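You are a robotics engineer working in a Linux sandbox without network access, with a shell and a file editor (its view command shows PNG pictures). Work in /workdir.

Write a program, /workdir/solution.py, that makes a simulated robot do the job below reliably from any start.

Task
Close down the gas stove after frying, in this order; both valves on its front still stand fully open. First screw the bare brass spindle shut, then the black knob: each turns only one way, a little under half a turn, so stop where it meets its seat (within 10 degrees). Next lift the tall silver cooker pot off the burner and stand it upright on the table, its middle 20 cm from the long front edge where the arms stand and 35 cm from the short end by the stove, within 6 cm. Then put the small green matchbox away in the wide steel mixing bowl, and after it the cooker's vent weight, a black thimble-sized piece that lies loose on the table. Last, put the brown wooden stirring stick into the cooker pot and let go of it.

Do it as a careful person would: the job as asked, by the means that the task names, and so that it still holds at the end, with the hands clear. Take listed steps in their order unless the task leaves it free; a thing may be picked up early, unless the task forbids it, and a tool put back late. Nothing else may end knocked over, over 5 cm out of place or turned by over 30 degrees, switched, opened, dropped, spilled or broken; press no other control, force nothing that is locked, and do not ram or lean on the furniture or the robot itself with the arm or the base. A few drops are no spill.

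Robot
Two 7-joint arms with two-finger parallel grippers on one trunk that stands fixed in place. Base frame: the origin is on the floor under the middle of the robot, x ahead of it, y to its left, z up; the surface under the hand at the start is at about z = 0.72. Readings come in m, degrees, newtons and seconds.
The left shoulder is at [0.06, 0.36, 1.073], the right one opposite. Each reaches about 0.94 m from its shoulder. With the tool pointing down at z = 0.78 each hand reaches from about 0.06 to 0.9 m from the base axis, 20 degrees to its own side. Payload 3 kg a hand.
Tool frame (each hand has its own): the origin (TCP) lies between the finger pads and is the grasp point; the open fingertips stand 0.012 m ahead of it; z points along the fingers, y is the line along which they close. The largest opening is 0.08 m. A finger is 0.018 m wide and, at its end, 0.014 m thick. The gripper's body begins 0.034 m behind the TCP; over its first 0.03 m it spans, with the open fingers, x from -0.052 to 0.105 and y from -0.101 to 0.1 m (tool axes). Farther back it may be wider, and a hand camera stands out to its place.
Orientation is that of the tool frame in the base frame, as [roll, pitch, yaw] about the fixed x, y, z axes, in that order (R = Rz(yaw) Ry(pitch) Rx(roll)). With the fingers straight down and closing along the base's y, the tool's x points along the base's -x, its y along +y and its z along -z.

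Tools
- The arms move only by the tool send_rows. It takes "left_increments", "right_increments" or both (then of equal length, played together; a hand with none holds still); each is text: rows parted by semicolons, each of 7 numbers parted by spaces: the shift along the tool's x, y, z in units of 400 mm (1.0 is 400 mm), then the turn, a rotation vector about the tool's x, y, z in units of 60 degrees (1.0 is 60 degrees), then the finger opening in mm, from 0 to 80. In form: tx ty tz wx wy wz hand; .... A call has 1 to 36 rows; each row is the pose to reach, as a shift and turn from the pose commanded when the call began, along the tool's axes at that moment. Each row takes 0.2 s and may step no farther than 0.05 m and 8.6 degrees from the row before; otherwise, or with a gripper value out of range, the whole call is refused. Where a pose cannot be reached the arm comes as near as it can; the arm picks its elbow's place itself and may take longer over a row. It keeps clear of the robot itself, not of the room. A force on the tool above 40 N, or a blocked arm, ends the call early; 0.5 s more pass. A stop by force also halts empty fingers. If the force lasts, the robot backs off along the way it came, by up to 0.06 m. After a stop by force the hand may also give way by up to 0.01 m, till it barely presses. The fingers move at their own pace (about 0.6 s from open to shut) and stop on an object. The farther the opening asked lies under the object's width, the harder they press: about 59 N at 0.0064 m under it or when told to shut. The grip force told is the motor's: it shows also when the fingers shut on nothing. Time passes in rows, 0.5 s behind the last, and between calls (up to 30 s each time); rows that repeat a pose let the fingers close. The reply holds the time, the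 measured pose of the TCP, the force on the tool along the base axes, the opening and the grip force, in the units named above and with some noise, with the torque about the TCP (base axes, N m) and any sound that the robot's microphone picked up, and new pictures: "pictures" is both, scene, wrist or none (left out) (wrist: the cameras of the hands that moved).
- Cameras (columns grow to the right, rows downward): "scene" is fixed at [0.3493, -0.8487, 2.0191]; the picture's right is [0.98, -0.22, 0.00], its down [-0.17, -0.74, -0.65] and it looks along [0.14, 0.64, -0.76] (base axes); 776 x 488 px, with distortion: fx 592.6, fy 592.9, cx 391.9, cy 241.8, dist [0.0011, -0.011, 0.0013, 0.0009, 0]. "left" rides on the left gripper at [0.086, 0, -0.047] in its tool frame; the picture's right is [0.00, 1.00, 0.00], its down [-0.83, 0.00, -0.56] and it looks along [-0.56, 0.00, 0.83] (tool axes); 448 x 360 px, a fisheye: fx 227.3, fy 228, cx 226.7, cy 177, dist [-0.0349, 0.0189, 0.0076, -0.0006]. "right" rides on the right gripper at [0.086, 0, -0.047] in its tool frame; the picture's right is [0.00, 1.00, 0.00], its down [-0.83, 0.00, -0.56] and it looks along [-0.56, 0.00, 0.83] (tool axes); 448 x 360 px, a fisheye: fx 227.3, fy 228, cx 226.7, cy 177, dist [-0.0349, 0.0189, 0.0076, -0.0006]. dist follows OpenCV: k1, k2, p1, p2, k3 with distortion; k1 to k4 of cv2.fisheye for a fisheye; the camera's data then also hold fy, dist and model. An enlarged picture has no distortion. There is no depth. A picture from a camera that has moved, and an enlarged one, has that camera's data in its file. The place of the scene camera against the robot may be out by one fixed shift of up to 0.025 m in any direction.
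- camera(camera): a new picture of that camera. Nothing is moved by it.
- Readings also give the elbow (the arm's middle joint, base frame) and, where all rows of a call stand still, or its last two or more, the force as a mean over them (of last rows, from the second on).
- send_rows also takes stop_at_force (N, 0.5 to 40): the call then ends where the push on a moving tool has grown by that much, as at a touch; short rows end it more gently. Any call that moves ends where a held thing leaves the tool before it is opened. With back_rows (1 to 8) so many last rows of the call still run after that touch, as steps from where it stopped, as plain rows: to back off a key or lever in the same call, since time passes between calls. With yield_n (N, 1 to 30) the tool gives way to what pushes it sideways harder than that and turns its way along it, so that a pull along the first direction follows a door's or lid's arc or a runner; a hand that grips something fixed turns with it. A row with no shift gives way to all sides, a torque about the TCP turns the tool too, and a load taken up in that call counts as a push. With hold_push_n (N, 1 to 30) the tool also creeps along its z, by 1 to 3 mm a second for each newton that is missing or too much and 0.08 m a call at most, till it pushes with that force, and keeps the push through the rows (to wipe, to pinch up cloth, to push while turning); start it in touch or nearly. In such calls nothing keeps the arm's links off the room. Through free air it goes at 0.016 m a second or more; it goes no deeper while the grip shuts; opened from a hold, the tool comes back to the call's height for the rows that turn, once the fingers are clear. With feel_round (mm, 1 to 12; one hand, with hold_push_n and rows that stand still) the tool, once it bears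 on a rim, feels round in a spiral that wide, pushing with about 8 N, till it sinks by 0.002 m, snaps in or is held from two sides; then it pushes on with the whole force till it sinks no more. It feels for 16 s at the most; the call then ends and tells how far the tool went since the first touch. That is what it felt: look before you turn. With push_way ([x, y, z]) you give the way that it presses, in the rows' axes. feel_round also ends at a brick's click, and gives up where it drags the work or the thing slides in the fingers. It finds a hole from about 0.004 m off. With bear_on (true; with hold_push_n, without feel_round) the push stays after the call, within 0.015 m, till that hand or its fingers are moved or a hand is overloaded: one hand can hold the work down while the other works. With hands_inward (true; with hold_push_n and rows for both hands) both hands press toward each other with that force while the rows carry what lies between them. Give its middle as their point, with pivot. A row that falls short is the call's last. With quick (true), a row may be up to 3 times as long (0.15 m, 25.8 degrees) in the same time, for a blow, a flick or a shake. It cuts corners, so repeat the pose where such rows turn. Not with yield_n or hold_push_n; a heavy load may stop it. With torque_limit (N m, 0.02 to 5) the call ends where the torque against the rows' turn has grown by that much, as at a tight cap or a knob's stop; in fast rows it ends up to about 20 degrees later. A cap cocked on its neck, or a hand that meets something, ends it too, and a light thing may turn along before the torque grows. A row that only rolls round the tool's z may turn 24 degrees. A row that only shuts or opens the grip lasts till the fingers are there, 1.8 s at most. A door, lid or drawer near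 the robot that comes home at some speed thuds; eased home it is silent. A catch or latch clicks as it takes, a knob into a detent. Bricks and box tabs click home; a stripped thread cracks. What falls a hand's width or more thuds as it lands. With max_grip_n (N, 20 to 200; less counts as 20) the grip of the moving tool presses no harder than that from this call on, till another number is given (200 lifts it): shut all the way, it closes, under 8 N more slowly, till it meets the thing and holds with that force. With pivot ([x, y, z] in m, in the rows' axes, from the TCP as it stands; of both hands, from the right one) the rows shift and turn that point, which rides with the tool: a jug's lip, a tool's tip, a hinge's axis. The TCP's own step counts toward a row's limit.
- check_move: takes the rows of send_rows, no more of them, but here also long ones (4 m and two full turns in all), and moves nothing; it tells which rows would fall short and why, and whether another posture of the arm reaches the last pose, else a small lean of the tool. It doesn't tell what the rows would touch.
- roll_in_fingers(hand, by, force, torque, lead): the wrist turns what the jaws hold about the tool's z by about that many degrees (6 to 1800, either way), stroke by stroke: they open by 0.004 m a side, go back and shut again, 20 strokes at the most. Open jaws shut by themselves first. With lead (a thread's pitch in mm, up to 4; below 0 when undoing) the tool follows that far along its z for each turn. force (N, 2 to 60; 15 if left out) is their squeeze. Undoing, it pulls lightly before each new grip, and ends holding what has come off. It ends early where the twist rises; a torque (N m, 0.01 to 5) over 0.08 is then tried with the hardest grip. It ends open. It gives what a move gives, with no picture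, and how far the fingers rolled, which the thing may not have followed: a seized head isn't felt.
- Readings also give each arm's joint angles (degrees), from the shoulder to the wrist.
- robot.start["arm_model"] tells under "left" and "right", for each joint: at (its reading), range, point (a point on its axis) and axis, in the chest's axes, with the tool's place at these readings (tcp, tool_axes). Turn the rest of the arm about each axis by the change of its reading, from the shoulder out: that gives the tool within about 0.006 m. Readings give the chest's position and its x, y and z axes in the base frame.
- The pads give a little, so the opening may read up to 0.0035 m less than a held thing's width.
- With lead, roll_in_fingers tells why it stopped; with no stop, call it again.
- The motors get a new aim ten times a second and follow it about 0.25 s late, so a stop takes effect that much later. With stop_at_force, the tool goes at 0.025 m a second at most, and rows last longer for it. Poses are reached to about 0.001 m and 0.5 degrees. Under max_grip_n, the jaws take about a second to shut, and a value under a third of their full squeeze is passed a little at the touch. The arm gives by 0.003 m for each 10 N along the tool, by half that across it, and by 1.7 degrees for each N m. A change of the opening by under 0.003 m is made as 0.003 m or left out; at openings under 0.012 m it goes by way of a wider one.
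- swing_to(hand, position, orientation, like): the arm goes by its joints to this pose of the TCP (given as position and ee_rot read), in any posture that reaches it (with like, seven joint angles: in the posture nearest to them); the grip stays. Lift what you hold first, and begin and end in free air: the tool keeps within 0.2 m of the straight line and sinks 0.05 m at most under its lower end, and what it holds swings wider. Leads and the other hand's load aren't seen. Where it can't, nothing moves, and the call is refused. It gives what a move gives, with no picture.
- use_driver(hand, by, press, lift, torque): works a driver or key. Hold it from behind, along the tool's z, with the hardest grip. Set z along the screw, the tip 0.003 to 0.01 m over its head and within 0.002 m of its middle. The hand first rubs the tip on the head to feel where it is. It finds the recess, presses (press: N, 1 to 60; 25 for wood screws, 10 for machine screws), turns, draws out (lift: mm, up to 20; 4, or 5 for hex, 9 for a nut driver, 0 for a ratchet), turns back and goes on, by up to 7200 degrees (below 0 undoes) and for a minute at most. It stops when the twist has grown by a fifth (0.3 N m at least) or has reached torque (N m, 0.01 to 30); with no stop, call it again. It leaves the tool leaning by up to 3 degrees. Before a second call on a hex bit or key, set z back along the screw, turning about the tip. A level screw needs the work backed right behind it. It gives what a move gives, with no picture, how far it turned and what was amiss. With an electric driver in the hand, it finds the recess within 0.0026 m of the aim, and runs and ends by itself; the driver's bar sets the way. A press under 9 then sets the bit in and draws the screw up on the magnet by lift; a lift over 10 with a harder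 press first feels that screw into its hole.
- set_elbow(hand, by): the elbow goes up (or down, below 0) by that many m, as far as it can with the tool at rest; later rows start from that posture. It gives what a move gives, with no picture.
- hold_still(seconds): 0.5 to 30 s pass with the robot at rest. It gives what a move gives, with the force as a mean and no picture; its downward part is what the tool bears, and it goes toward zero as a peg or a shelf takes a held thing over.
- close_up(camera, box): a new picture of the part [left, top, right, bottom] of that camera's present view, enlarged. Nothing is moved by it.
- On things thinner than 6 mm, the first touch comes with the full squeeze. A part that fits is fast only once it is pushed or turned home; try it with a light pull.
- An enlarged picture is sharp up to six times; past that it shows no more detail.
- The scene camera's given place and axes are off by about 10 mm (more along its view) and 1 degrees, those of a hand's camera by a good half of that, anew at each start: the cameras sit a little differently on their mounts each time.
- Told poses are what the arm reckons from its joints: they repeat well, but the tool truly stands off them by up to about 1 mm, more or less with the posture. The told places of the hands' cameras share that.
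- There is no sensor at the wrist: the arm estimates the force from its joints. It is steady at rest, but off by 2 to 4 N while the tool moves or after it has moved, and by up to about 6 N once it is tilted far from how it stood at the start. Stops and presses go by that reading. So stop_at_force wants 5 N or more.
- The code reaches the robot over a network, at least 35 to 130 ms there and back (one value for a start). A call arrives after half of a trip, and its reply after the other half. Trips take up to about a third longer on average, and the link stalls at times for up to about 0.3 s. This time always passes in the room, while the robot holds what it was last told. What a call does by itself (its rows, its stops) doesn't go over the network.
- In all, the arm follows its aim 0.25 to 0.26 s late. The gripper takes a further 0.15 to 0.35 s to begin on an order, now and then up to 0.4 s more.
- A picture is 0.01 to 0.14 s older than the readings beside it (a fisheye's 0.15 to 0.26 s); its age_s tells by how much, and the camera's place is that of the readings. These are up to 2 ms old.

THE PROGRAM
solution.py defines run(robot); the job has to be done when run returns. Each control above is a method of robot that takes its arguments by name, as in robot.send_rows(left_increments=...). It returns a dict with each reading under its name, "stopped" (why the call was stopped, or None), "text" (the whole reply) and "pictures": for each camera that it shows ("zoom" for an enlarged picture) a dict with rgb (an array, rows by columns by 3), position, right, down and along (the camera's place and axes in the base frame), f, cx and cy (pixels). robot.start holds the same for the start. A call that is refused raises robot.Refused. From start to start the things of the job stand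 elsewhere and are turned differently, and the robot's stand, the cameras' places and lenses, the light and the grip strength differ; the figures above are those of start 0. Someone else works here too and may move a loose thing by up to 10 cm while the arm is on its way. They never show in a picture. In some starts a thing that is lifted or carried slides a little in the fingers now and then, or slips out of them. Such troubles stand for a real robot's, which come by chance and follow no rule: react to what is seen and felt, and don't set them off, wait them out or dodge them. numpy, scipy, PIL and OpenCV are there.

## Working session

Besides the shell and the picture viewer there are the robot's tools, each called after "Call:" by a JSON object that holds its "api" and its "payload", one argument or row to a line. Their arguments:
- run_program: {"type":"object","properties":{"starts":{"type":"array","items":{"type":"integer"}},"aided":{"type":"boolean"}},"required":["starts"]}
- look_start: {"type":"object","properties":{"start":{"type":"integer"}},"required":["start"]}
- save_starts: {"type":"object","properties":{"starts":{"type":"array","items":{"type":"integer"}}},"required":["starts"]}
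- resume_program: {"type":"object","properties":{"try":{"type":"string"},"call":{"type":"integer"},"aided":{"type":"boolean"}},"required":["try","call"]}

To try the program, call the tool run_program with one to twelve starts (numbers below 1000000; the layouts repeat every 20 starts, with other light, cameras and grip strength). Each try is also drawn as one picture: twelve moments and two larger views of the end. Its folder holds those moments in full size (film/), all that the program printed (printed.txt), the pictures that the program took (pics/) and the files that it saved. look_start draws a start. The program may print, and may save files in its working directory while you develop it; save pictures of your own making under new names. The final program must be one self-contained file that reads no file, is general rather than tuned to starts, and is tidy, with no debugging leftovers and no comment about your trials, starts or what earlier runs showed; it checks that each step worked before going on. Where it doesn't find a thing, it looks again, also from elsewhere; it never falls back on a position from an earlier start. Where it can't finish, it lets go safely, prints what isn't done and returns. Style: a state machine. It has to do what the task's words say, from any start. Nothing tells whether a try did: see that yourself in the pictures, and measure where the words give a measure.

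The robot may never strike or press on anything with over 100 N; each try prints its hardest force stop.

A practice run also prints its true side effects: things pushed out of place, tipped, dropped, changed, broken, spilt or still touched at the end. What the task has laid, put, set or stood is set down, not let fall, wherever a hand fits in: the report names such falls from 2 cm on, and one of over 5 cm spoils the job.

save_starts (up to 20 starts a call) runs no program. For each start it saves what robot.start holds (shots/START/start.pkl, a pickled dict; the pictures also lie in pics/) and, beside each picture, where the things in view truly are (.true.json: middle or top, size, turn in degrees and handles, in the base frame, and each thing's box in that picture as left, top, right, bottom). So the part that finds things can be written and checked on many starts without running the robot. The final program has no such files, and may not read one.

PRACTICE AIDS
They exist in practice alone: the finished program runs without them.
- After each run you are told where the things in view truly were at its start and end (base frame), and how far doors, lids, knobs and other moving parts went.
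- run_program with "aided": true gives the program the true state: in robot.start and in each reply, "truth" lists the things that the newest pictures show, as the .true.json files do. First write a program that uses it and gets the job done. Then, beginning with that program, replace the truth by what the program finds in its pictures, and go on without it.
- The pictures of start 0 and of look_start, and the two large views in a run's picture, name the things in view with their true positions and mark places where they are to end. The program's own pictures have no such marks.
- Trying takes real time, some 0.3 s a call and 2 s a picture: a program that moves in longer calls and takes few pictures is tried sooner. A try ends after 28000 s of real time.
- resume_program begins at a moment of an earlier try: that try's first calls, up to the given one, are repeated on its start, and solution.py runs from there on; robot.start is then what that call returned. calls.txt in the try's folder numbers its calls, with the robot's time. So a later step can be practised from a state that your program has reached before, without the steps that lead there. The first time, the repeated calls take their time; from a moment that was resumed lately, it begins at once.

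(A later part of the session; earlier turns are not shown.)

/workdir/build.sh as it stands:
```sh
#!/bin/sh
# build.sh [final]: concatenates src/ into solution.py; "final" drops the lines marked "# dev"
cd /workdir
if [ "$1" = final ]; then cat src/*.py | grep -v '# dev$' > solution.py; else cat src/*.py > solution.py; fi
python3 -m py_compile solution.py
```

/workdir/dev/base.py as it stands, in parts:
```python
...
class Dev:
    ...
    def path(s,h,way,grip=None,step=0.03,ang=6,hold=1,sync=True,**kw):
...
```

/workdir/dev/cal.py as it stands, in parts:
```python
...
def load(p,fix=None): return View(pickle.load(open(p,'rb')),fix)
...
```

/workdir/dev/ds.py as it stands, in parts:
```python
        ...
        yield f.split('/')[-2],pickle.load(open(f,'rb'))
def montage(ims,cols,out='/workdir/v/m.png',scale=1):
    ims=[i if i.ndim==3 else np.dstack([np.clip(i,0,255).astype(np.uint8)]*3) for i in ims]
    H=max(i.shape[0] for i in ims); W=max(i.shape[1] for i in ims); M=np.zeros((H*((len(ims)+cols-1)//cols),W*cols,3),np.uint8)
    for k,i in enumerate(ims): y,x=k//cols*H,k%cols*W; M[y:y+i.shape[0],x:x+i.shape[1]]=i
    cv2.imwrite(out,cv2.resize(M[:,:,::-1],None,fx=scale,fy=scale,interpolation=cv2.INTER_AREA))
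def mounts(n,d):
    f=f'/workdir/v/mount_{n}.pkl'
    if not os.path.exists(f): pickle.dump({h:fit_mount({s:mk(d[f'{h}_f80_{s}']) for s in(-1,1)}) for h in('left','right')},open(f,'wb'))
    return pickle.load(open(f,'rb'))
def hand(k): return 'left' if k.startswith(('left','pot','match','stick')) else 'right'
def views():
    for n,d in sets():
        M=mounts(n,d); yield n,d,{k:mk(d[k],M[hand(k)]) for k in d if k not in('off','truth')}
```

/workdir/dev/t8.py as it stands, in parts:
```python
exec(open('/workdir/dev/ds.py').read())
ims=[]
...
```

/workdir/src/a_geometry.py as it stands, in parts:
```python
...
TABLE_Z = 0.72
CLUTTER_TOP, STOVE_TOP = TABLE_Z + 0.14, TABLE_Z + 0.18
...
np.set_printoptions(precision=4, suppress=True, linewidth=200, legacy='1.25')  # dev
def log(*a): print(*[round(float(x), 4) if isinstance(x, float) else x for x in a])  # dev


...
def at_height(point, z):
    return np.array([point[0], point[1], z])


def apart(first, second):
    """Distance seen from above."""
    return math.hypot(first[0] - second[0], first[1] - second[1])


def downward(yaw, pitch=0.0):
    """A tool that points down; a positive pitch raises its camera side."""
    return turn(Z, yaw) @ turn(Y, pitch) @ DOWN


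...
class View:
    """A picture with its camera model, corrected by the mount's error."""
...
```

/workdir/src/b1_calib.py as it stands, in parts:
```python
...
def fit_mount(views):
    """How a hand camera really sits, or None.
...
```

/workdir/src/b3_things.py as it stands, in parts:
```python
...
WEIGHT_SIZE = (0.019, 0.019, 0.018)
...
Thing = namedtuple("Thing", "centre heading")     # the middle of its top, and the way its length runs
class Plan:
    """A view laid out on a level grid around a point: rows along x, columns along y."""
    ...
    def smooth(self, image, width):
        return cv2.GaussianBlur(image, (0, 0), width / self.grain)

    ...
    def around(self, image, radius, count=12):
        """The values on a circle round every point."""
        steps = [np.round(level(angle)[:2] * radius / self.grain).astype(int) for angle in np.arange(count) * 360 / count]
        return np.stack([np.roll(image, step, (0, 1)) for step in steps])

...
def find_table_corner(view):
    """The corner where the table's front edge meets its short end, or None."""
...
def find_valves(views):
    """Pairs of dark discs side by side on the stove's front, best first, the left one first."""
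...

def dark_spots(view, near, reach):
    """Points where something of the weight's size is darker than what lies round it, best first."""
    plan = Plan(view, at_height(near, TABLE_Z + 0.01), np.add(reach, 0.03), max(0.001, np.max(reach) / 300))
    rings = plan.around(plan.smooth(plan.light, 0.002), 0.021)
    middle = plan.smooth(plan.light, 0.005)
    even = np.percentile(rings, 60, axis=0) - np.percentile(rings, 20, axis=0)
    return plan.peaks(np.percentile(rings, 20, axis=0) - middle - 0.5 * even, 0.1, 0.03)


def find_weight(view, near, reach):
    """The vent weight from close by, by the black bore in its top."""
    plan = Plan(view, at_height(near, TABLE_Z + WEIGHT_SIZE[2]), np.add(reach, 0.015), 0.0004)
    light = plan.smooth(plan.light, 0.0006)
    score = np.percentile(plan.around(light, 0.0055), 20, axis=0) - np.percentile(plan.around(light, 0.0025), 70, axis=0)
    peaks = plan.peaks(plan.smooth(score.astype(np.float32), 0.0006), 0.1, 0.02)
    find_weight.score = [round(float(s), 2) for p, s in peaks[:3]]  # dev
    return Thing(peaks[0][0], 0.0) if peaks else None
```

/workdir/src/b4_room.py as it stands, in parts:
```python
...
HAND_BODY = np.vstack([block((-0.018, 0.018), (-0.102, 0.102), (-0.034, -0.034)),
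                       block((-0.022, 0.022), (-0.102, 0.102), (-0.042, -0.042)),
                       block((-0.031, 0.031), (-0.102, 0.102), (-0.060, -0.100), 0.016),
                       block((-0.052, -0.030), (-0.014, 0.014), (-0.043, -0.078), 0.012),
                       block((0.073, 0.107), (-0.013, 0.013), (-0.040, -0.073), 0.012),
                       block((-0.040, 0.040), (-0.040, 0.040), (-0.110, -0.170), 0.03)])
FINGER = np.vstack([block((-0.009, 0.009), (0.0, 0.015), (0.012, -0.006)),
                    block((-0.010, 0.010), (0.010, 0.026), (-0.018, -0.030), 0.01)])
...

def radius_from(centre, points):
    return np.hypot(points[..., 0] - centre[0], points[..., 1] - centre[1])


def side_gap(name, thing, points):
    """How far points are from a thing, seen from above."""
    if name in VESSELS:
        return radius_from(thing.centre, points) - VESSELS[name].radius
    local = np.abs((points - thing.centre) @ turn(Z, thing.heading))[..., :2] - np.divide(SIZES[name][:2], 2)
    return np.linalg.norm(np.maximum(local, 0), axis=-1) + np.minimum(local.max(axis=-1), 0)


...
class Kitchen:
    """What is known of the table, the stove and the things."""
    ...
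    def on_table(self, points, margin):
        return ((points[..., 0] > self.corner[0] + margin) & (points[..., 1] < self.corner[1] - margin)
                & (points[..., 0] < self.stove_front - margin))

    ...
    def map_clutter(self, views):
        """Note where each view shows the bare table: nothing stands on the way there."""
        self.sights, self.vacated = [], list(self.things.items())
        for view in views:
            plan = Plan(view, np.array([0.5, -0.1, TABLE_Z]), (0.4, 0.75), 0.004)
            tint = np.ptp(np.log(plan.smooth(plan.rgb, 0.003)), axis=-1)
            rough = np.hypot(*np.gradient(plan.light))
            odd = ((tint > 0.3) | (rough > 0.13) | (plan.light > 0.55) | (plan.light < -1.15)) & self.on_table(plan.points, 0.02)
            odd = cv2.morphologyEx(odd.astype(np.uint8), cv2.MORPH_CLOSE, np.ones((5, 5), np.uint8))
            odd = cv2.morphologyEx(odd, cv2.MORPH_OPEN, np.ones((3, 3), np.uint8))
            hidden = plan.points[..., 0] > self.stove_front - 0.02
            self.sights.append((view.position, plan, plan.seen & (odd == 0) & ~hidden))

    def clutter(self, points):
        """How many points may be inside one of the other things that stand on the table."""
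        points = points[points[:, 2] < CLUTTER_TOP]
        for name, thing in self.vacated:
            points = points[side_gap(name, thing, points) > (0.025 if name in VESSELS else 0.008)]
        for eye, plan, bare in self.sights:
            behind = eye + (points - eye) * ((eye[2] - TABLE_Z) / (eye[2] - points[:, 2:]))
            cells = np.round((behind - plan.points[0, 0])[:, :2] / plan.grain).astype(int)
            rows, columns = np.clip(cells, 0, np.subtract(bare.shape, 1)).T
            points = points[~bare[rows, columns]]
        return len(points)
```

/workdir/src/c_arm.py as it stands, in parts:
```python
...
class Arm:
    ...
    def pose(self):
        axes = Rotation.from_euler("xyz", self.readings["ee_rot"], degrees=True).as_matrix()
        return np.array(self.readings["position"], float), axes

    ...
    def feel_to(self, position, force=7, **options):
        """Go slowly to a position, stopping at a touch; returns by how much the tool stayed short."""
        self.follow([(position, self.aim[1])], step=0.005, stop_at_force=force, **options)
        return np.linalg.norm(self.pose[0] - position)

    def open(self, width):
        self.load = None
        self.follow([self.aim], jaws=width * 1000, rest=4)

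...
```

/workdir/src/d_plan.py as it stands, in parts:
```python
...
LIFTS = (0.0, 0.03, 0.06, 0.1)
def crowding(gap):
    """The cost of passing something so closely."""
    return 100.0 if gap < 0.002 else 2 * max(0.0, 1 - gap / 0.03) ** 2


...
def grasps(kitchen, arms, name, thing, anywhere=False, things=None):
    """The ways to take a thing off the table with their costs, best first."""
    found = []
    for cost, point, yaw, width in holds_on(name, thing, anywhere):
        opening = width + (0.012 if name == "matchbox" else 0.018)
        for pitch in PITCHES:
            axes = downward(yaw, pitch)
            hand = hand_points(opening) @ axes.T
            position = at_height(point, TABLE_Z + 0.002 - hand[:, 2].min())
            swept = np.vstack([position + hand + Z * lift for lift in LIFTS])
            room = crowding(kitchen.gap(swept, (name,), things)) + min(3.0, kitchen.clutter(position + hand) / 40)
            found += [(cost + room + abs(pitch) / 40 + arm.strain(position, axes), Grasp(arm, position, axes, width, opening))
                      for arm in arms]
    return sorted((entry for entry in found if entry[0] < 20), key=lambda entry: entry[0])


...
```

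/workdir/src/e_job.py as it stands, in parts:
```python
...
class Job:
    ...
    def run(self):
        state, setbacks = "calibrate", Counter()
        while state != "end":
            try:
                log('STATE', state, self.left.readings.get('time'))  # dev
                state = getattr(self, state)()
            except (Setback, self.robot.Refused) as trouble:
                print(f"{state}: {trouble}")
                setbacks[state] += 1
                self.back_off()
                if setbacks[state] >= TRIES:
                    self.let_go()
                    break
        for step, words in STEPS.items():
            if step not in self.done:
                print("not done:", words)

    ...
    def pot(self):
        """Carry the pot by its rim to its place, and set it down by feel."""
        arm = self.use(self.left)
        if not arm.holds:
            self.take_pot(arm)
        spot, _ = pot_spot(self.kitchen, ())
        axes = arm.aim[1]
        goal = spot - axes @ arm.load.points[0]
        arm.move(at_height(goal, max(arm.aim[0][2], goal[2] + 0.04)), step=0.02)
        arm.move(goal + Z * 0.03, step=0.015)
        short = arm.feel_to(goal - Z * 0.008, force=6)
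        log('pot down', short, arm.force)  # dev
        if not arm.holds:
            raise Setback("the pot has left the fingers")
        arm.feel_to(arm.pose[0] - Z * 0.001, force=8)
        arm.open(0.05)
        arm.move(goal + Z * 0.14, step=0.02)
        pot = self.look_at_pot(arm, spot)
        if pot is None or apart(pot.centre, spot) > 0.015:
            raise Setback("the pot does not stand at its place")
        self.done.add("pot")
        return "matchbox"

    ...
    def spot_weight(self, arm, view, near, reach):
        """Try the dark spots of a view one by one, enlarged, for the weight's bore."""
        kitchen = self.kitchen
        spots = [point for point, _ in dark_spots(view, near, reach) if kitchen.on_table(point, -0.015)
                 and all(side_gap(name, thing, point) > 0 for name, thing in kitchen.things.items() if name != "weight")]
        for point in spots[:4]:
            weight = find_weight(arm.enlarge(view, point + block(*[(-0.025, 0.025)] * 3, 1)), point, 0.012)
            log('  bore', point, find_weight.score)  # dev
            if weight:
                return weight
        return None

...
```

Call:
{"api": "run_program", "payload": {
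  "starts": [0]
}}

```text
start 0: the program ran to its end; ended at 450 s after 366 calls; force stops 0; side effects: none; picture: runs/018_start0/film.png
truly, at the start (base frame, m): black gas knob middle [0.661, -0.092, 0.795], turned to 160.0 degrees (shut 0.0, open 160.0); pressure cooker pot middle [0.833, 0.253, 0.913], turned -90.0 degrees; cooking table top [0.535, -0.316, 0.72], turned -90.0 degrees; matchbox middle [0.572, 0.228, 0.727], turned -42.0 degrees; steel mixing bowl middle [0.272, -0.136, 0.751], turned 73.0 degrees; cooker vent weight middle [0.279, -0.287, 0.729], turned 101.0 degrees; wooden stirring stick middle [0.303, 0.286, 0.724], turned 175.0 degrees; plus key middle [0.703, -0.107, 0.9], slid to -0.0 (shut 0.0, open 0.002); power key middle [0.694, -0.147, 0.898], slid to -0.0 (shut 0.0, open 0.002); minus key middle [0.709, -0.017, 0.9], slid to -0.0 (shut 0.0, open 0.002); blue jar lid middle [0.598, -0.189, 0.838], turned -90.0 degrees; egg middle [0.824, -0.102, 0.927], turned 169.0 degrees; egg middle [0.83, -0.048, 0.927], turned 22.0 degrees
truly, at the end (base frame, m): black gas knob middle [0.661, -0.092, 0.795], turned to 0.0 degrees (shut 0.0, open 160.0); pressure cooker pot middle [0.371, 0.073, 0.788], turned -91.0 degrees; cooking table top [0.535, -0.316, 0.72], turned -90.0 degrees; matchbox middle [0.264, -0.14, 0.731], turned -135.0 degrees; steel mixing bowl middle [0.272, -0.136, 0.751], turned 73.0 degrees; cooker vent weight middle [0.279, -0.287, 0.729], turned 101.0 degrees; wooden stirring stick middle [0.303, 0.286, 0.724], turned 175.0 degrees
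truly, parts that move: black gas knob turns from 0 (shut) to 160 (open) degrees: 160 at the start, -0 to 160 on the way, 0 at the end; plus key slides from 0 (shut) to 2 (open) mm: -0 at the start, -0 to -0 on the way, -0 at the end; power key slides from 0 (shut) to 2 (open) mm: -0 at the start, -0 to -0 on the way, -0 at the end; minus key slides from 0 (shut) to 2 (open) mm: -0 at the start, -0 to -0 on the way, -0 at the end; brass gas spindle turns from 0 (shut) to 160 (open) degrees: 160 at the start, -0 to 160 on the way, 0 at the end; matchbox tray slides from 0 (shut) to 36 (open) mm: 0 at the start, 0 to 0 on the way, 0 at the end
ot right weight (array([ 0.6248, -0.1068,  0.738 ]), 0)
weight: the weight is not seen from close by
STATE weight None
grasp weight right [ 0.6248 -0.1068  0.7409] [(4.91, 'r', True), (4.99, 'l', False), (5.17, 'r', False)] 0 -30
  bore [ 0.5878 -0.1388  0.73  ] [0.61, 0.12, 0.11]
spot right weight (array([ 0.612 , -0.1482,  0.738 ]), 0)
grasp weight right [ 0.612  -0.1482  0.7409] [(4.0, 'r', True), (4.1, 'l', False), (4.1, 'r', False)] 0 -30
  bore [ 0.599  -0.1102  0.73  ] [0.87, 0.23, 0.21]
spot right weight (array([ 0.6232, -0.1068,  0.738 ]), 0)
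grasp weight right [ 0.6232 -0.1068  0.7409] [(4.76, 'r', True), (4.83, 'l', False), (5.0, 'r', False)] 0 -30
  bore [ 0.5872 -0.1418  0.73  ] [0.62, 0.17, 0.17]
spot right weight (array([ 0.6114, -0.1484,  0.738 ]), 0)
grasp weight right [ 0.6114 -0.1484  0.7409] [(3.97, 'r', True), (4.07, 'r', False), (4.08, 'l', False)] 0 -30
  bore [ 0.6014 -0.1094  0.73  ] [0.36, 0.24, 0.23]
spot right weight (array([ 0.6256, -0.1068,  0.738 ]), 0)
grasp weight right [ 0.6256 -0.1068  0.7409] [(4.99, 'r', True), (5.07, 'l', False), (5.26, 'r', False)] 0 -30
  bore [ 0.5926 -0.1408  0.73  ] [0.28, 0.12, 0.11]
spot right weight (array([ 0.6172, -0.149 ,  0.738 ]), 0)
weight: the weight is not seen from close by
STATE weight None
grasp weight right [ 0.6172 -0.149   0.7409] [(4.28, 'r', True), (4.38, 'l', False), (4.45, 'r', False)] 0 -30
  bore [ 0.5992 -0.11    0.73  ] [0.78, 0.23, 0.17]
spot right weight (array([ 0.6234, -0.107 ,  0.738 ]), 0)
grasp weight right [ 0.6234 -0.107   0.7409] [(4.78, 'r', True), (4.85, 'l', False), (5.02, 'r', False)] 0 -30
  bore [ 0.5874 -0.141   0.73  ] [0.59, 0.19, 0.17]
spot right weight (array([ 0.6116, -0.1476,  0.738 ]), 0)
grasp weight right [ 0.6116 -0.1476  0.7409] [(3.98, 'r', True), (4.08, 'r', False), (4.09, 'l', False)] 0 -30
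  bore [ 0.6006 -0.1096  0.73  ] [0.52, 0.25, 0.21]
spot right weight (array([ 0.6248, -0.107 ,  0.738 ]), 0)
grasp weight right [ 0.6248 -0.107   0.7409] [(4.91, 'r', True), (4.99, 'l', False), (5.17, 'r', False)] 0 -30
  bore [ 0.5878 -0.139   0.73  ] [0.59, 0.11, 0.1]
spot right weight (array([ 0.612, -0.148,  0.738]), 0)
grasp weight right [ 0.612  -0.148   0.7409] [(4.0, 'r', True), (4.1, 'l', False), (4.1, 'r', False)] 0 -30
  bore [ 0.599 -0.11   0.73 ] [0.88, 0.23, 0.23]
spot right weight (array([ 0.6232, -0.1066,  0.738 ]), 0)
weight: the weight is not seen from close by
not done: put the vent weight in the bowl
not done: put the stick in the pot
```

```bash
cd /workdir; head -90 runs/018_start0/printed.txt | cut -c1-200; ls runs/018_start0/pics | wc -l; ls runs/018_start0/pics | grep png | head -100 | tr '\n' ' '
```

```text
STATE calibrate None
STATE survey None
corner [0.1732 0.4232 0.72  ] {'spindle': array([0.676, 0.282, 0.792]), 'knob': array([ 0.676, -0.098,  0.792])}
spot left bowl (array([ 0.2648, -0.1319,  0.782 ]), 0)
spot left matchbox (array([0.5722, 0.2236, 0.735 ]), 138)
spot left stick (array([0.3031, 0.2847, 0.726 ]), -6)
  bore [ 0.1646 -0.2202  0.73  ] []
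  bore [ 0.1632 -0.0914  0.73  ] []
  bore [0.1674 0.2054 0.73  ] []
  bore [ 0.586  -0.1012  0.73  ] [0.31]
spot left weight (array([ 0.561, -0.085,  0.738]), 0)
STATE spindle None
valve spindle [0.6527 0.2728 0.8005] 0.0005 [160, 160]
spindle 40.0 35.0 35.0
spindle 40.0 36.0 71.0
spindle 40.0 34.0 105.0
spindle 40.0 38.0 143.0
spindle 25.0 17.0 160.0
spindle 14.0 0.0 160.0
STATE knob None
valve knob [ 0.643  -0.0893  0.7941] 0.0003 [160, 160]
knob 160.0 [ 0.6723 -0.0931  0.7881]
  push 145.0 138.0 3.0 10
  push 123.0 126.0 3.8 13
  push 111.0 115.0 5.1 15
  push 100.0 94.0 3.6 14
  push 79.0 80.0 3.9 14
  push 65.0 59.0 2.6 12
  push 53 45 1.2 13
valve knob [ 0.652  -0.0843  0.8079] 0.0 [52, 52]
knob 52.0 [ 0.6721 -0.093   0.7873]
  push 37.0 37.0 4.9 10
  push 22.0 27.0 6.0 12
  push 12.0 16.0 7.0 13
  push 1.0 -3.0 6.1 12
  push 0 -4 7.2 14
  push 0 -5 8.0 16
  push 0 -5 8.8 18
  push 0 -6 9.6 19
valve knob [ 0.6535 -0.0926  0.812 ] 0.0003 [0, 0]
knob 0.0 [ 0.6714 -0.0926  0.7878]
STATE make_room None
spot left bowl (array([ 0.2648, -0.134 ,  0.782 ]), 0)
spot left stick (array([0.3038, 0.2839, 0.726 ]), -6)
room stick False False 0.5211
room weight False True 3.031
grasp weight left [ 0.561  -0.085   0.7409] [(2.97, 'l', True), (3.03, 'r', False), (3.05, 'l', False)] -15 -30
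  bore [ 0.569 -0.144  0.73 ] [0.32, 0.16]
spot left weight (array([ 0.5452, -0.1202,  0.738 ]), 0)
grasp weight left [ 0.5452 -0.1202  0.7409] [(1.58, 'l', True), (1.82, 'r', False), (1.96, 'l', False)] -30 -30
  bore [ 0.5712 -0.1402  0.73  ] [0.46, 0.39, 0.15]
spot left weight (array([ 0.595 , -0.1388,  0.738 ]), 0)
grasp weight right [ 0.595  -0.1388  0.7359] [(3.57, 'r', True), (3.63, 'r', False), (3.68, 'l', False)] 0 -15
  bore [ 0.599  -0.1108  0.73  ] [1.08, 0.12]
spot right weight (array([ 0.6232, -0.1074,  0.738 ]), 0)
grasp weight right [ 0.6232 -0.1074  0.7409] [(4.76, 'r', True), (4.83, 'l', False), (5.0, 'r', False)] 0 -30
  bore [ 0.5872 -0.1404  0.73  ] [0.58, 0.18]
spot right weight (array([ 0.611 , -0.1478,  0.738 ]), 0)
grasp weight right [ 0.611  -0.1478  0.7409] [(3.96, 'r', True), (4.05, 'r', False), (4.06, 'l', False)] 0 -30
  bore [ 0.601  -0.1098  0.73  ] [0.48, 0.16]
spot right weight (array([ 0.6252, -0.1072,  0.738 ]), 0)
make_room: the weight is not seen from close by
STATE make_room None
spot left bowl (array([ 0.2669, -0.1319,  0.782 ]), 0)
spot left stick (array([0.3039, 0.284 , 0.726 ]), -6)
room stick False False 0.521
room weight False False 4.9529
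STATE pot None
pot Thing(centre=array([0.828, 0.251, 0.98 ]), heading=0.0) [0.69, 0.45, 0.27]
pot up [ 0.9  0.2 -8.4] 0.0047
stop left stopped in row 8 (left hand): the force on the tool changed by as much as was asked; the commanded pose now lies on the row's line, as far along as the tool got [0.2753 0.0741 0.832 ] [ 0.4 
pot down 0.009 [ 0.4  0.6 -9. ]
pot Thing(centre=array([0.3682, 0.0712, 0.855 ]), heading=0.0) [0.66, 0.32, 0.22]
STATE matchbox None
grasp matchbox left [0.5722 0.2236 0.7409] [(4.17, 'l', True), (4.81, 'l', False), (5.42, 'l', False)] -42 -30
spot left matchbox (array([0.5721, 0.2298, 0.735 ]), 137)
down 0.0014 [ 0.7 -0.7  1.2]
shut 0.0357 0.036 [ 0.9 -0.4  1.2]
place matchbox [ 0.253  -0.1464  0.7545] [1.38] -135 0
vessel Thing(centre=array([ 0.2719, -0.1319,  0.782 ]), heading=0.0) [0.82, 0.24, 0.21]
stop left stopped in row 11 (left hand): the force on the tool changed by as much as was asked; the commanded pose now lies on the row's line, as far along as the tool got [ 0.2579 -0.1467  0.7555] [ 
lowered 0.001 [ 1.  -0.5  1.7] 0.0357
STATE weight None
grasp weight right [ 0.6252 -0.1072  0.7409] [(4.95, 'r', True), (5.03, 'l', False), (5.22, 'r', False)] 0 -30
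short right [ 0.6252 -0.1072  0.8709] [-0.6  2.1  2.6] 0.3 [50.6, 27.0, -28.8, 128.0, -29.7, 1.0, 57.1]
  bore [ 0.5922 -0.1422  0.73  ] [0.25, 0.16, 0.14]
spot right weight (array([ 0.6168, -0.1492,  0.738 ]), 0)
grasp weight right [ 0.6168 -0.1492  0.7409] [(4.25, 'r', True), (4.36, 'l', False), (4.42, 'r', False)] 0 -30
  bore [ 0.5998 -0.1092  0.73  ] [0.69, 0.29, 0.13]
spot right weight (array([ 0.6244, -0.107 ,  0.738 ]), 0)
266
000_left.png 000_right.png 000_scene.png 004_right.png 005_zoom.png 006_zoom.png 010_left.png 011_zoom.png 012_zoom.png 014_right.png 017_right.png 021_left.png 023_left.png 025_left.png 026_zoom.png 028_zoom.png 029_zoom.png 030_zoom.png 032_left.png 035_left.png 039_right.png 041_right.png 044_right.png 049_left.png 050_zoom.png 053_left.png 054_zoom.png 057_left.png 058_zoom.png 066_left.png 067_zoom.png 075_left.png 076_zoom.png 083_left.png 084_zoom.png 092_left.png 093_zoom.png 100_left.png 101_zoom.png 109_left.png 110_zoom.png 116_right.png 117_zoom.png 120_right.png 121_zoom.png 137_right.png 138_zoom.png 140_right.png 141_zoom.png 159_right.png 160_zoom.png 162_right.png 163_zoom.png 168_left.png 172_left.png 173_zoom.png 177_left.png 178_zoom.png 185_right.png 186_zoom.png 190_right.png 191_zoom.png 196_right.png 197_zoom.png 201_left.png 204_left.png 218_left.png 222_left.png 224_left.png 229_left.png 235_left.png 240_left.png 241_zoom.png 249_right.png 250_zoom.png 254_right.png 255_zoom.png 259_right.png 260_zoom.png 264_right.png 265_zoom.png 270_right.png 271_zoom.png 276_right.png 277_zoom.png 281_right.png 282_zoom.png 286_right.png 287_zoom.png 291_right.png 292_zoom.png 297_right.png 298_zoom.png 303_right.png 304_zoom.png 308_right.png 309_zoom.png 313_right.png 314_zoom.png 318_right.png 
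```

```bash
cd /workdir; cat runs/018_start0/pics/026_zoom.json; echo; cat runs/018_start0/pics/025_left.json; echo; cat > dev/rv.py <<'E'
exec(''.join(open(f).read() for f in sorted(__import__('glob').glob('/workdir/src/[a-d]*.py'))))
import glob,json,os,pickle,sys
exec('def montage'+open('/workdir/dev/ds.py').read().split('def montage')[1].split('def mounts')[0])
def raw(f):
    j=json.load(open(f[:-4]+'.json')); j['rgb']=cv2.imread(f)[:,:,::-1].copy(); return j
class Run:
    def __init__(s,d):
        s.d=d if '/' in d else glob.glob(f'/workdir/runs/{d}')[0]; s.f={}; s.hand={}; h=None
        for f in sorted(glob.glob(s.d+'/pics/*.png'),key=lambda f:int(os.path.basename(f).split('_')[0])):
            n,c=os.path.basename(f)[:-4].split('_'); n=int(n)
            if n==0: continue
            h=c if c!='zoom' else h; s.f[n]=f; s.hand[n]=h
        s.mount={}
        for h in('left','right'):
            z=[n for n in s.f if s.hand[n]==h and 'zoom' in s.f[n]][:2]
            s.mount[h]=fit_mount({k:View(raw(s.f[n])) for k,n in zip((-1,1),z)})
    def __getitem__(s,n): return View(raw(s.f[n]),s.mount[s.hand[n]])
    def wide(s): return [n for n in s.f if 'zoom' not in s.f[n]]
def hull(K):
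    eye,plan,bare=K.sights[0]; H=np.zeros(bare.shape)
    for z in np.arange(0.722,0.86,0.004):
        P=plan.points.reshape(-1,3).copy(); P[:,2]=z; occ=np.ones(len(P),bool)
        for eye,pl,b in K.sights:
            behind = eye + (P - eye) * ((eye[2] - TABLE_Z) / (eye[2] - P[:, 2:]))
            r,c=np.clip(np.round((behind - pl.points[0, 0])[:, :2] / pl.grain).astype(int),0,np.subtract(b.shape,1)).T; occ&=~b[r,c]
        H[occ.reshape(H.shape)]=z-0.72
    return cv2.applyColorMap((H/0.14*255).astype(np.uint8),cv2.COLORMAP_TURBO)[::-1,::-1,::-1]
E
python3 - <<'E'
exec(open('/workdir/dev/rv.py').read())
R=Run('018*'); K=Kitchen(); K.corner=np.array([.1732,.4232,.72]); K.valves={'s':np.array([.676,.282,.792])}
K.map_clutter([R[n] for n in (14,17,21,23,25,32,35,39,41,44)])
ims=[]
for eye,plan,bare in K.sights[5:]:
    im=np.clip(plan.rgb*90,0,255).astype(np.uint8); im[~bare,0]=255; ims.append(im[::-1,::-1])
ims.append(hull(K)); montage(ims,2,scale=1.5)
montage([R[n].rgb for n in (201,204,218,222,224,229,235,240,241)],3,'/workdir/v/m2.png')
E
```

```text
{"position": [0.3303, 0.2483, 1.2006], "right": [0.0041, 1.0, 0.0007], "down": [0.9683, -0.0042, 0.2499], "along": [0.2499, -0.0003, -0.9683], "f": 252.5, "cx": 541.4, "cy": 541.4, "age_s": 0.166}
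{"position": [0.3303, 0.2485, 1.2006], "right": [0.004, 1.0, 0.0004], "down": [0.9682, -0.004, 0.2503], "along": [0.2503, -0.0006, -0.9682], "f": 227.3, "cx": 226.7, "cy": 177.0, "fy": 228.0, "dist": [-0.0349, 0.0189, 0.0076, -0.0006], "model": "fisheye", "age_s": 0.195}
```

View /workdir/v/m.png

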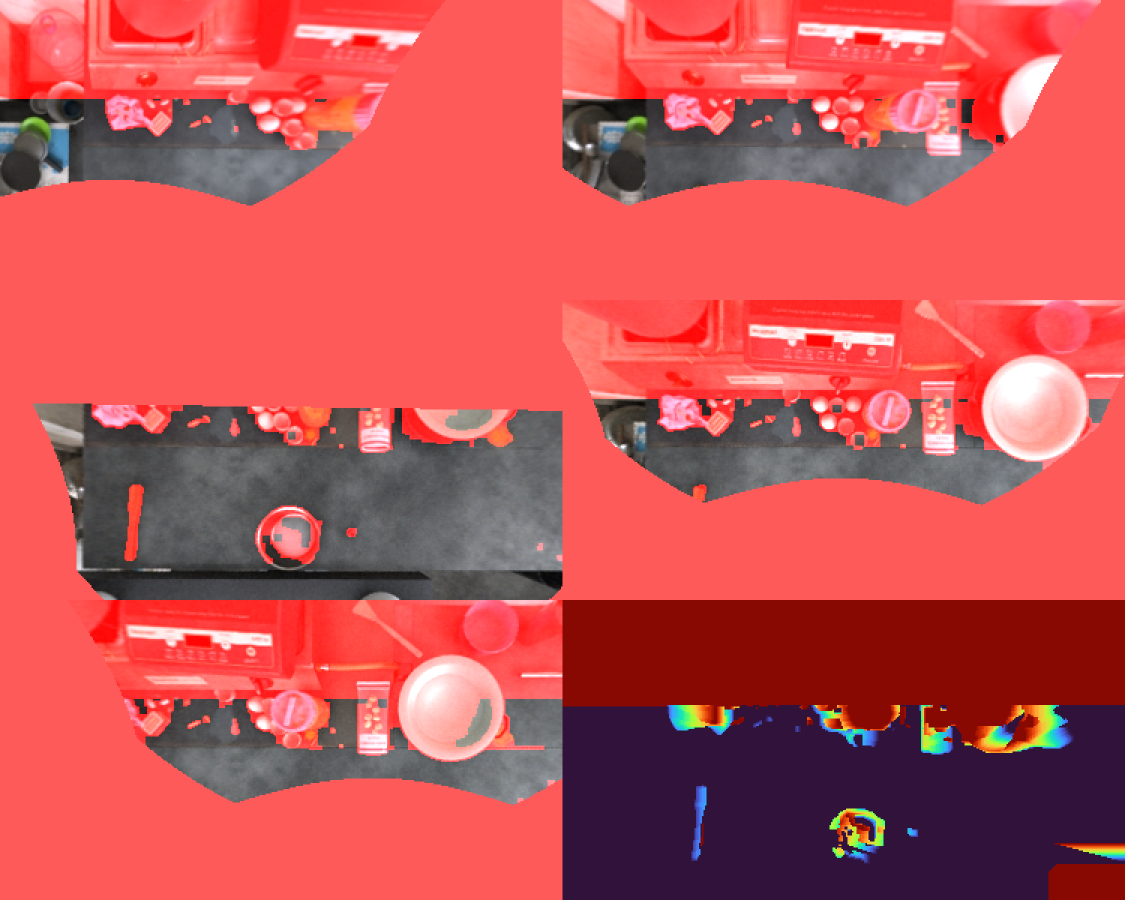

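View /workdir/v/m2.png

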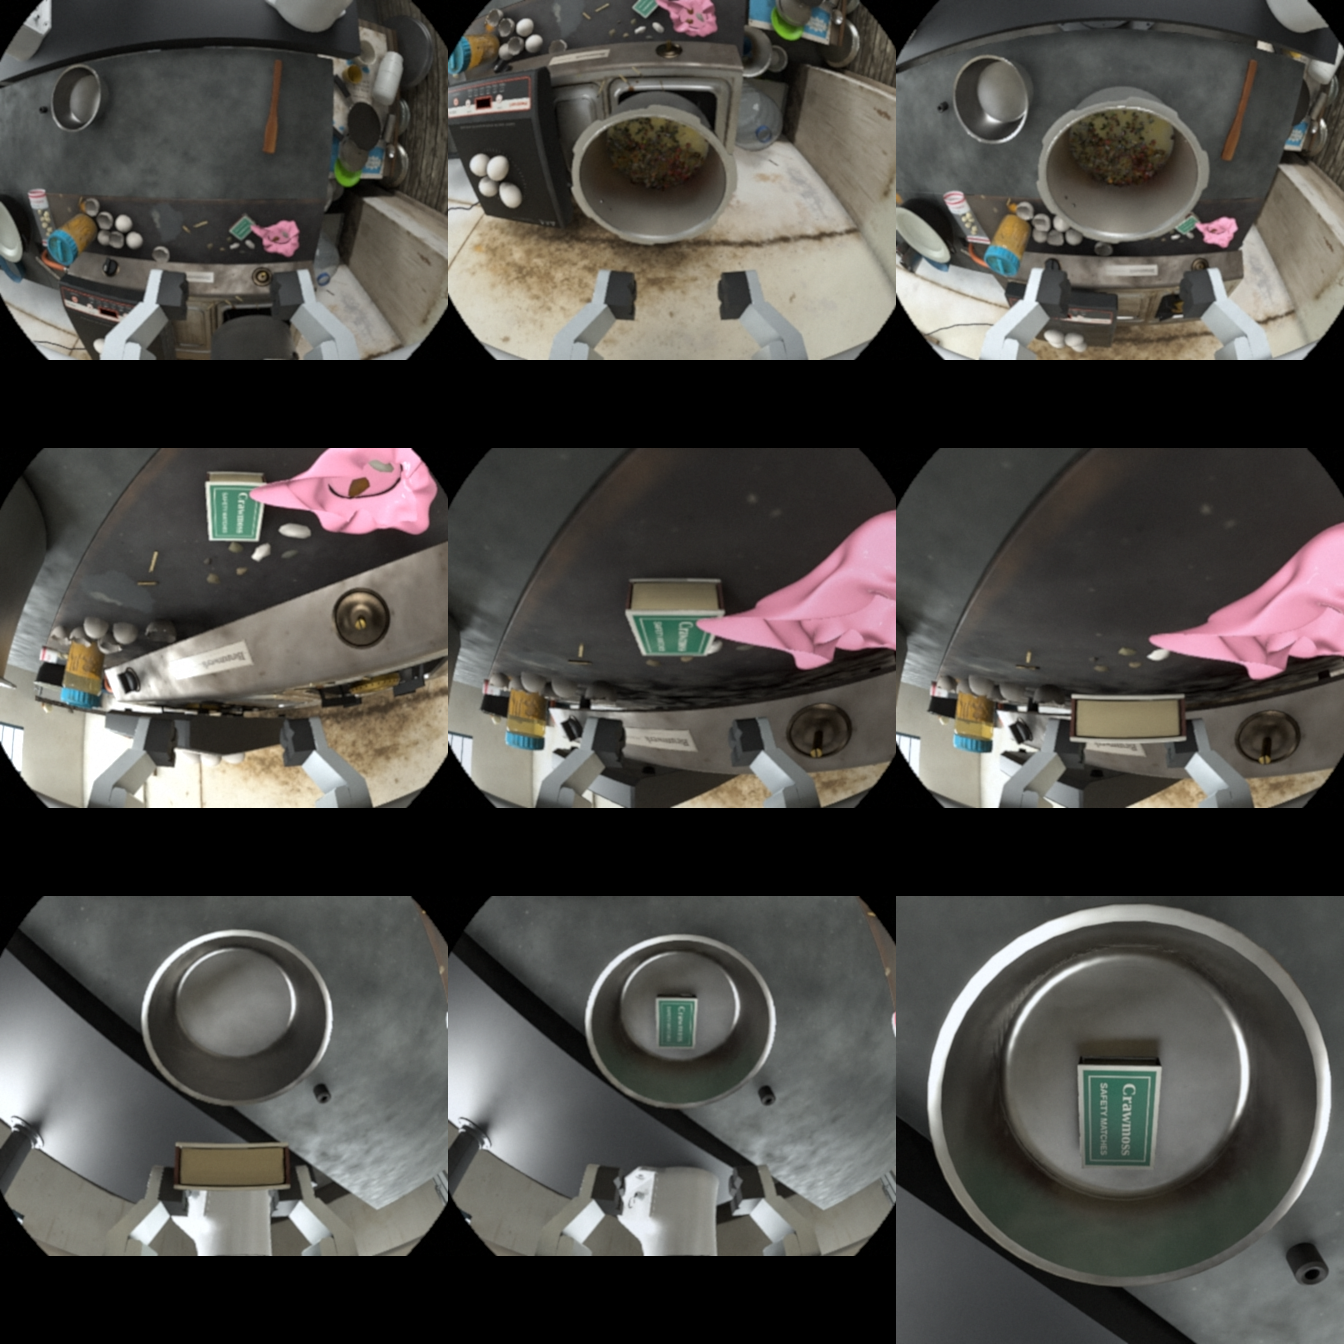

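```bash
cd /workdir; python3 - <<'E'
def sub(p,a,b,n=1):
    s=open(p).read(); assert a in s,(p,a); open(p,'w').write(s.replace(a,b) if n==0 else s.replace(a,b,n))
open('dev/ed.py','w').write('''def sub(p,a,b,n=1):
    p='/workdir/src/'+[f for f in __import__('os').listdir('/workdir/src') if f.startswith(p)][0]
    s=open(p).read(); assert a in s,(p,a); open(p,'w').write(s.replace(a,b) if n==0 else s.replace(a,b,n))
def between(p,a,b,new):
    p='/workdir/src/'+[f for f in __import__('os').listdir('/workdir/src') if f.startswith(p)][0]
    s=open(p).read(); i=s.index(a); j=s.index(b,i+1) if b else len(s); open(p,'w').write(s[:i]+new+s[j:])
''')
exec(open('dev/ed.py').read())
between('b3','def dark_spots',None,'''def dark_spots(view, near, reach):
    """Points where something of the weight's size is darker than the table round it, best first."""
    plan = Plan(view, at_height(near, TABLE_Z + 0.01), np.add(reach, 0.03), max(0.001, np.max(reach) / 300))
    low, high = np.percentile(plan.around(plan.smooth(plan.light, 0.002), 0.021), (20, 60), axis=0)
    score = np.minimum(low, 0.2) - plan.smooth(plan.light, 0.005) - (high - low) - np.maximum(high - 0.3, 0)
    return plan.peaks(score, 0.08, 0.03)


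def find_weight(view, near, reach):
    """The vent weight in an enlarged picture: a dark ring round a black bore."""
    plan = Plan(view, at_height(near, TABLE_Z + WEIGHT_SIZE[2]), np.add(reach, 0.02), 0.0004)
    light = plan.smooth(plan.light, 0.0006)
    bore, ring, body, table = (np.percentile(plan.around(light, radius), share, axis=0)
                               for radius, share in ((0.0025, 70), (0.0058, 20), (0.0075, 60), (0.018, 50)))
    score = np.where((body < table) & (radius_from(near, plan.points) < reach), ring - bore, 0)
    peaks = plan.peaks(plan.smooth(score.astype(np.float32), 0.0006), 0.2, 0.02)
    find_weight.score = [round(float(s), 2) for p, s in peaks[:3]]  # dev
    return Thing(peaks[0][0], 0.0) if peaks else None


''')
between('b4','def radius_from','def side_gap','')
sub('a_','def downward(','''def radius_from(centre, points):
    return np.hypot(points[..., 0] - centre[0], points[..., 1] - centre[1])


def downward(''')
sub('a_',"def log(*a): print(*[round(float(x), 4) if isinstance(x, float) else x for x in a])  # dev","def log(*a): print(*[round(float(x), 4) if isinstance(x, float) else x for x in a], file=open('log.txt', 'a'))  # dev")
sub('b4','self.stove_front - 0.02\n','self.stove_front - 0.005\n')
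sub('b4','''        """How many points may be inside one of the other things that stand on the table."""
        points = points[points[:, 2] < CLUTTER_TOP]
''','''        """How many points may be inside one of the other things that stand on the table.

        Outlines make things seem higher than they are, so high points are tested higher still.
        """
        points = points[points[:, 2] < CLUTTER_TOP]
        points = points + Z * np.clip(points[:, 2:] - TABLE_Z - 0.01, 0, 0.04)
''')
sub('d_','''            position = at_height(point, TABLE_Z + 0.002 - hand[:, 2].min())
            swept = np.vstack([position + hand + Z * lift for lift in LIFTS])
            room = crowding(kitchen.gap(swept, (name,), things)) + min(3.0, kitchen.clutter(position + hand) / 40)
''','''            position = at_height(point, TABLE_Z + 0.002 - (FINGER @ axes[2]).min())
            swept = np.vstack([position + hand + Z * lift for lift in LIFTS])
            gap = min(kitchen.gap(swept, (name,), things), position[2] + (HAND_BODY @ axes[2]).min() - TABLE_Z)
            room = crowding(gap) + math.sqrt(kitchen.clutter(position + hand)) / 6
''')
sub('e_','kitchen.on_table(point, -0.015)','kitchen.on_table(point, 0)')
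sub('e_','point, 0.012)','point, 0.015)')
sub('e_','print(f"{state}: {trouble}")','print(f"{state}: {trouble}")\n                log("SETBACK", state, trouble)  # dev')
sub('e_',"log('STATE', state, self.left.readings.get('time'))","log('STATE', state)")
sub('e_',"arm.feel_to(arm.pose[0] - Z * 0.001, force=8)","arm.feel_to(arm.pose[0] - Z * 0.002, force=10)")
E
python3 - <<'E'
exec(open('/workdir/dev/ds.py').read())
for n,d,V in views():
    T=d['truth']; K=Kitchen(); K.corner=find_table_corner(V['left_s0']); K.valves=dict(zip('sk',find_valves([V['left_s1'],V['right_s1']])[0]))
    W=T['cooker vent weight']; mid=np.array([0.42,-0.05,0.72]); RE=(0.3,0.6); B=T['steel mixing bowl']['centre']
    for k in('left_s0','right_s0','right_s1','weight'):
        if k in V: print(n,k,[(int(apart(p,W['centre'])*1000),round(float(s),2)) for p,s in dark_spots(V[k],mid,RE) if K.on_table(p,0) and apart(p,B)>0.074][:6])
    for k in('weight','weightz'):
        if k in V: print('  ',k,find_weight(V[k],W['centre'],0.015) is not None,find_weight.score)
E
./build.sh
```

```text
013_start0 left_s0 [(422, 0.86), (7, 0.68), (443, 0.5), (627, 0.48), (315, 0.48), (366, 0.48)]
013_start0 right_s0 [(404, 1.06), (434, 0.9), (365, 0.88), (7, 0.41), (305, 0.37), (634, 0.37)]
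013_start0 right_s1 [(750, 0.74), (345, 0.47), (370, 0.28), (387, 0.25), (372, 0.24), (350, 0.2)]
016_start23 left_s0 [(318, 0.92), (7, 0.75), (271, 0.58), (215, 0.53), (239, 0.51), (353, 0.48)]
016_start23 right_s0 [(336, 1.14), (285, 1.02), (266, 0.68), (5, 0.59), (765, 0.4), (301, 0.36)]
016_start23 right_s1 [(4, 1.1), (269, 0.75), (302, 0.65), (768, 0.59), (211, 0.4), (237, 0.36)]
016_start23 weight [(5, 0.86), (293, 0.72), (272, 0.42), (303, 0.16), (182, 0.14), (37, 0.11)]
   weight True [1.39]
   weightz True [1.36]
016_start25 left_s0 [(5, 0.86), (486, 0.68), (470, 0.62), (401, 0.55), (422, 0.52), (695, 0.49)]
016_start25 right_s0 [(469, 0.92), (486, 0.87), (420, 0.74), (595, 0.41), (747, 0.37), (649, 0.33)]
016_start25 right_s1 [(422, 0.54), (444, 0.46), (407, 0.27), (653, 0.24), (403, 0.23), (360, 0.19)]
016_start25 weight [(431, 0.52), (2, 0.52)]
   weight True [1.04]
   weightz True [0.89]
016_start26 left_s0 [(2, 0.97), (264, 0.52), (262, 0.5), (229, 0.34), (596, 0.31), (708, 0.27)]
016_start26 right_s0 [(301, 0.55), (577, 0.42), (272, 0.36), (5, 0.32), (713, 0.29), (229, 0.23)]
016_start26 right_s1 [(7, 0.64), (268, 0.49), (276, 0.37), (228, 0.22), (573, 0.21), (301, 0.21)]
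016_start26 weight [(2, 0.86), (162, 0.25), (174, 0.09)]
   weight True [0.96]
   weightz True [1.4]
016_start28 left_s0 [(2, 0.44), (164, 0.19), (459, 0.12), (726, 0.12), (774, 0.12), (405, 0.11)]
016_start28 right_s0 [(424, 0.37), (363, 0.15), (451, 0.15), (357, 0.13), (392, 0.12), (397, 0.1)]
016_start28 right_s1 [(541, 1.27), (569, 1.05), (462, 0.58), (826, 0.48), (763, 0.45), (555, 0.4)]
016_start28 weight [(2, 0.23)]
   weight True [1.26]
   weightz True [1.5]
016_start31 left_s0 [(4, 0.95), (669, 0.35), (390, 0.33), (363, 0.27), (397, 0.22), (369, 0.2)]
016_start31 right_s0 [(410, 0.57), (3, 0.42), (683, 0.33), (632, 0.33), (347, 0.32), (385, 0.23)]
016_start31 right_s1 [(414, 0.49), (433, 0.46), (417, 0.4), (348, 0.24), (399, 0.21), (379, 0.19)]
016_start31 weight [(1, 0.72), (372, 0.32)]
   weight True [0.73]
   weightz True [0.71]
016_start36 left_s0 [(3, 0.87), (435, 0.79), (391, 0.63), (475, 0.53), (355, 0.52), (396, 0.5)]
016_start36 right_s0 [(446, 0.79), (391, 0.74), (6, 0.73), (385, 0.49), (883, 0.48), (354, 0.46)]
016_start36 right_s1 [(4, 0.9), (422, 0.61), (890, 0.49), (390, 0.47), (121, 0.37), (359, 0.34)]
016_start36 weight [(2, 0.87), (284, 0.32), (86, 0.1), (161, 0.09)]
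   weight True [1.15]
   weightz True [1.49]
```

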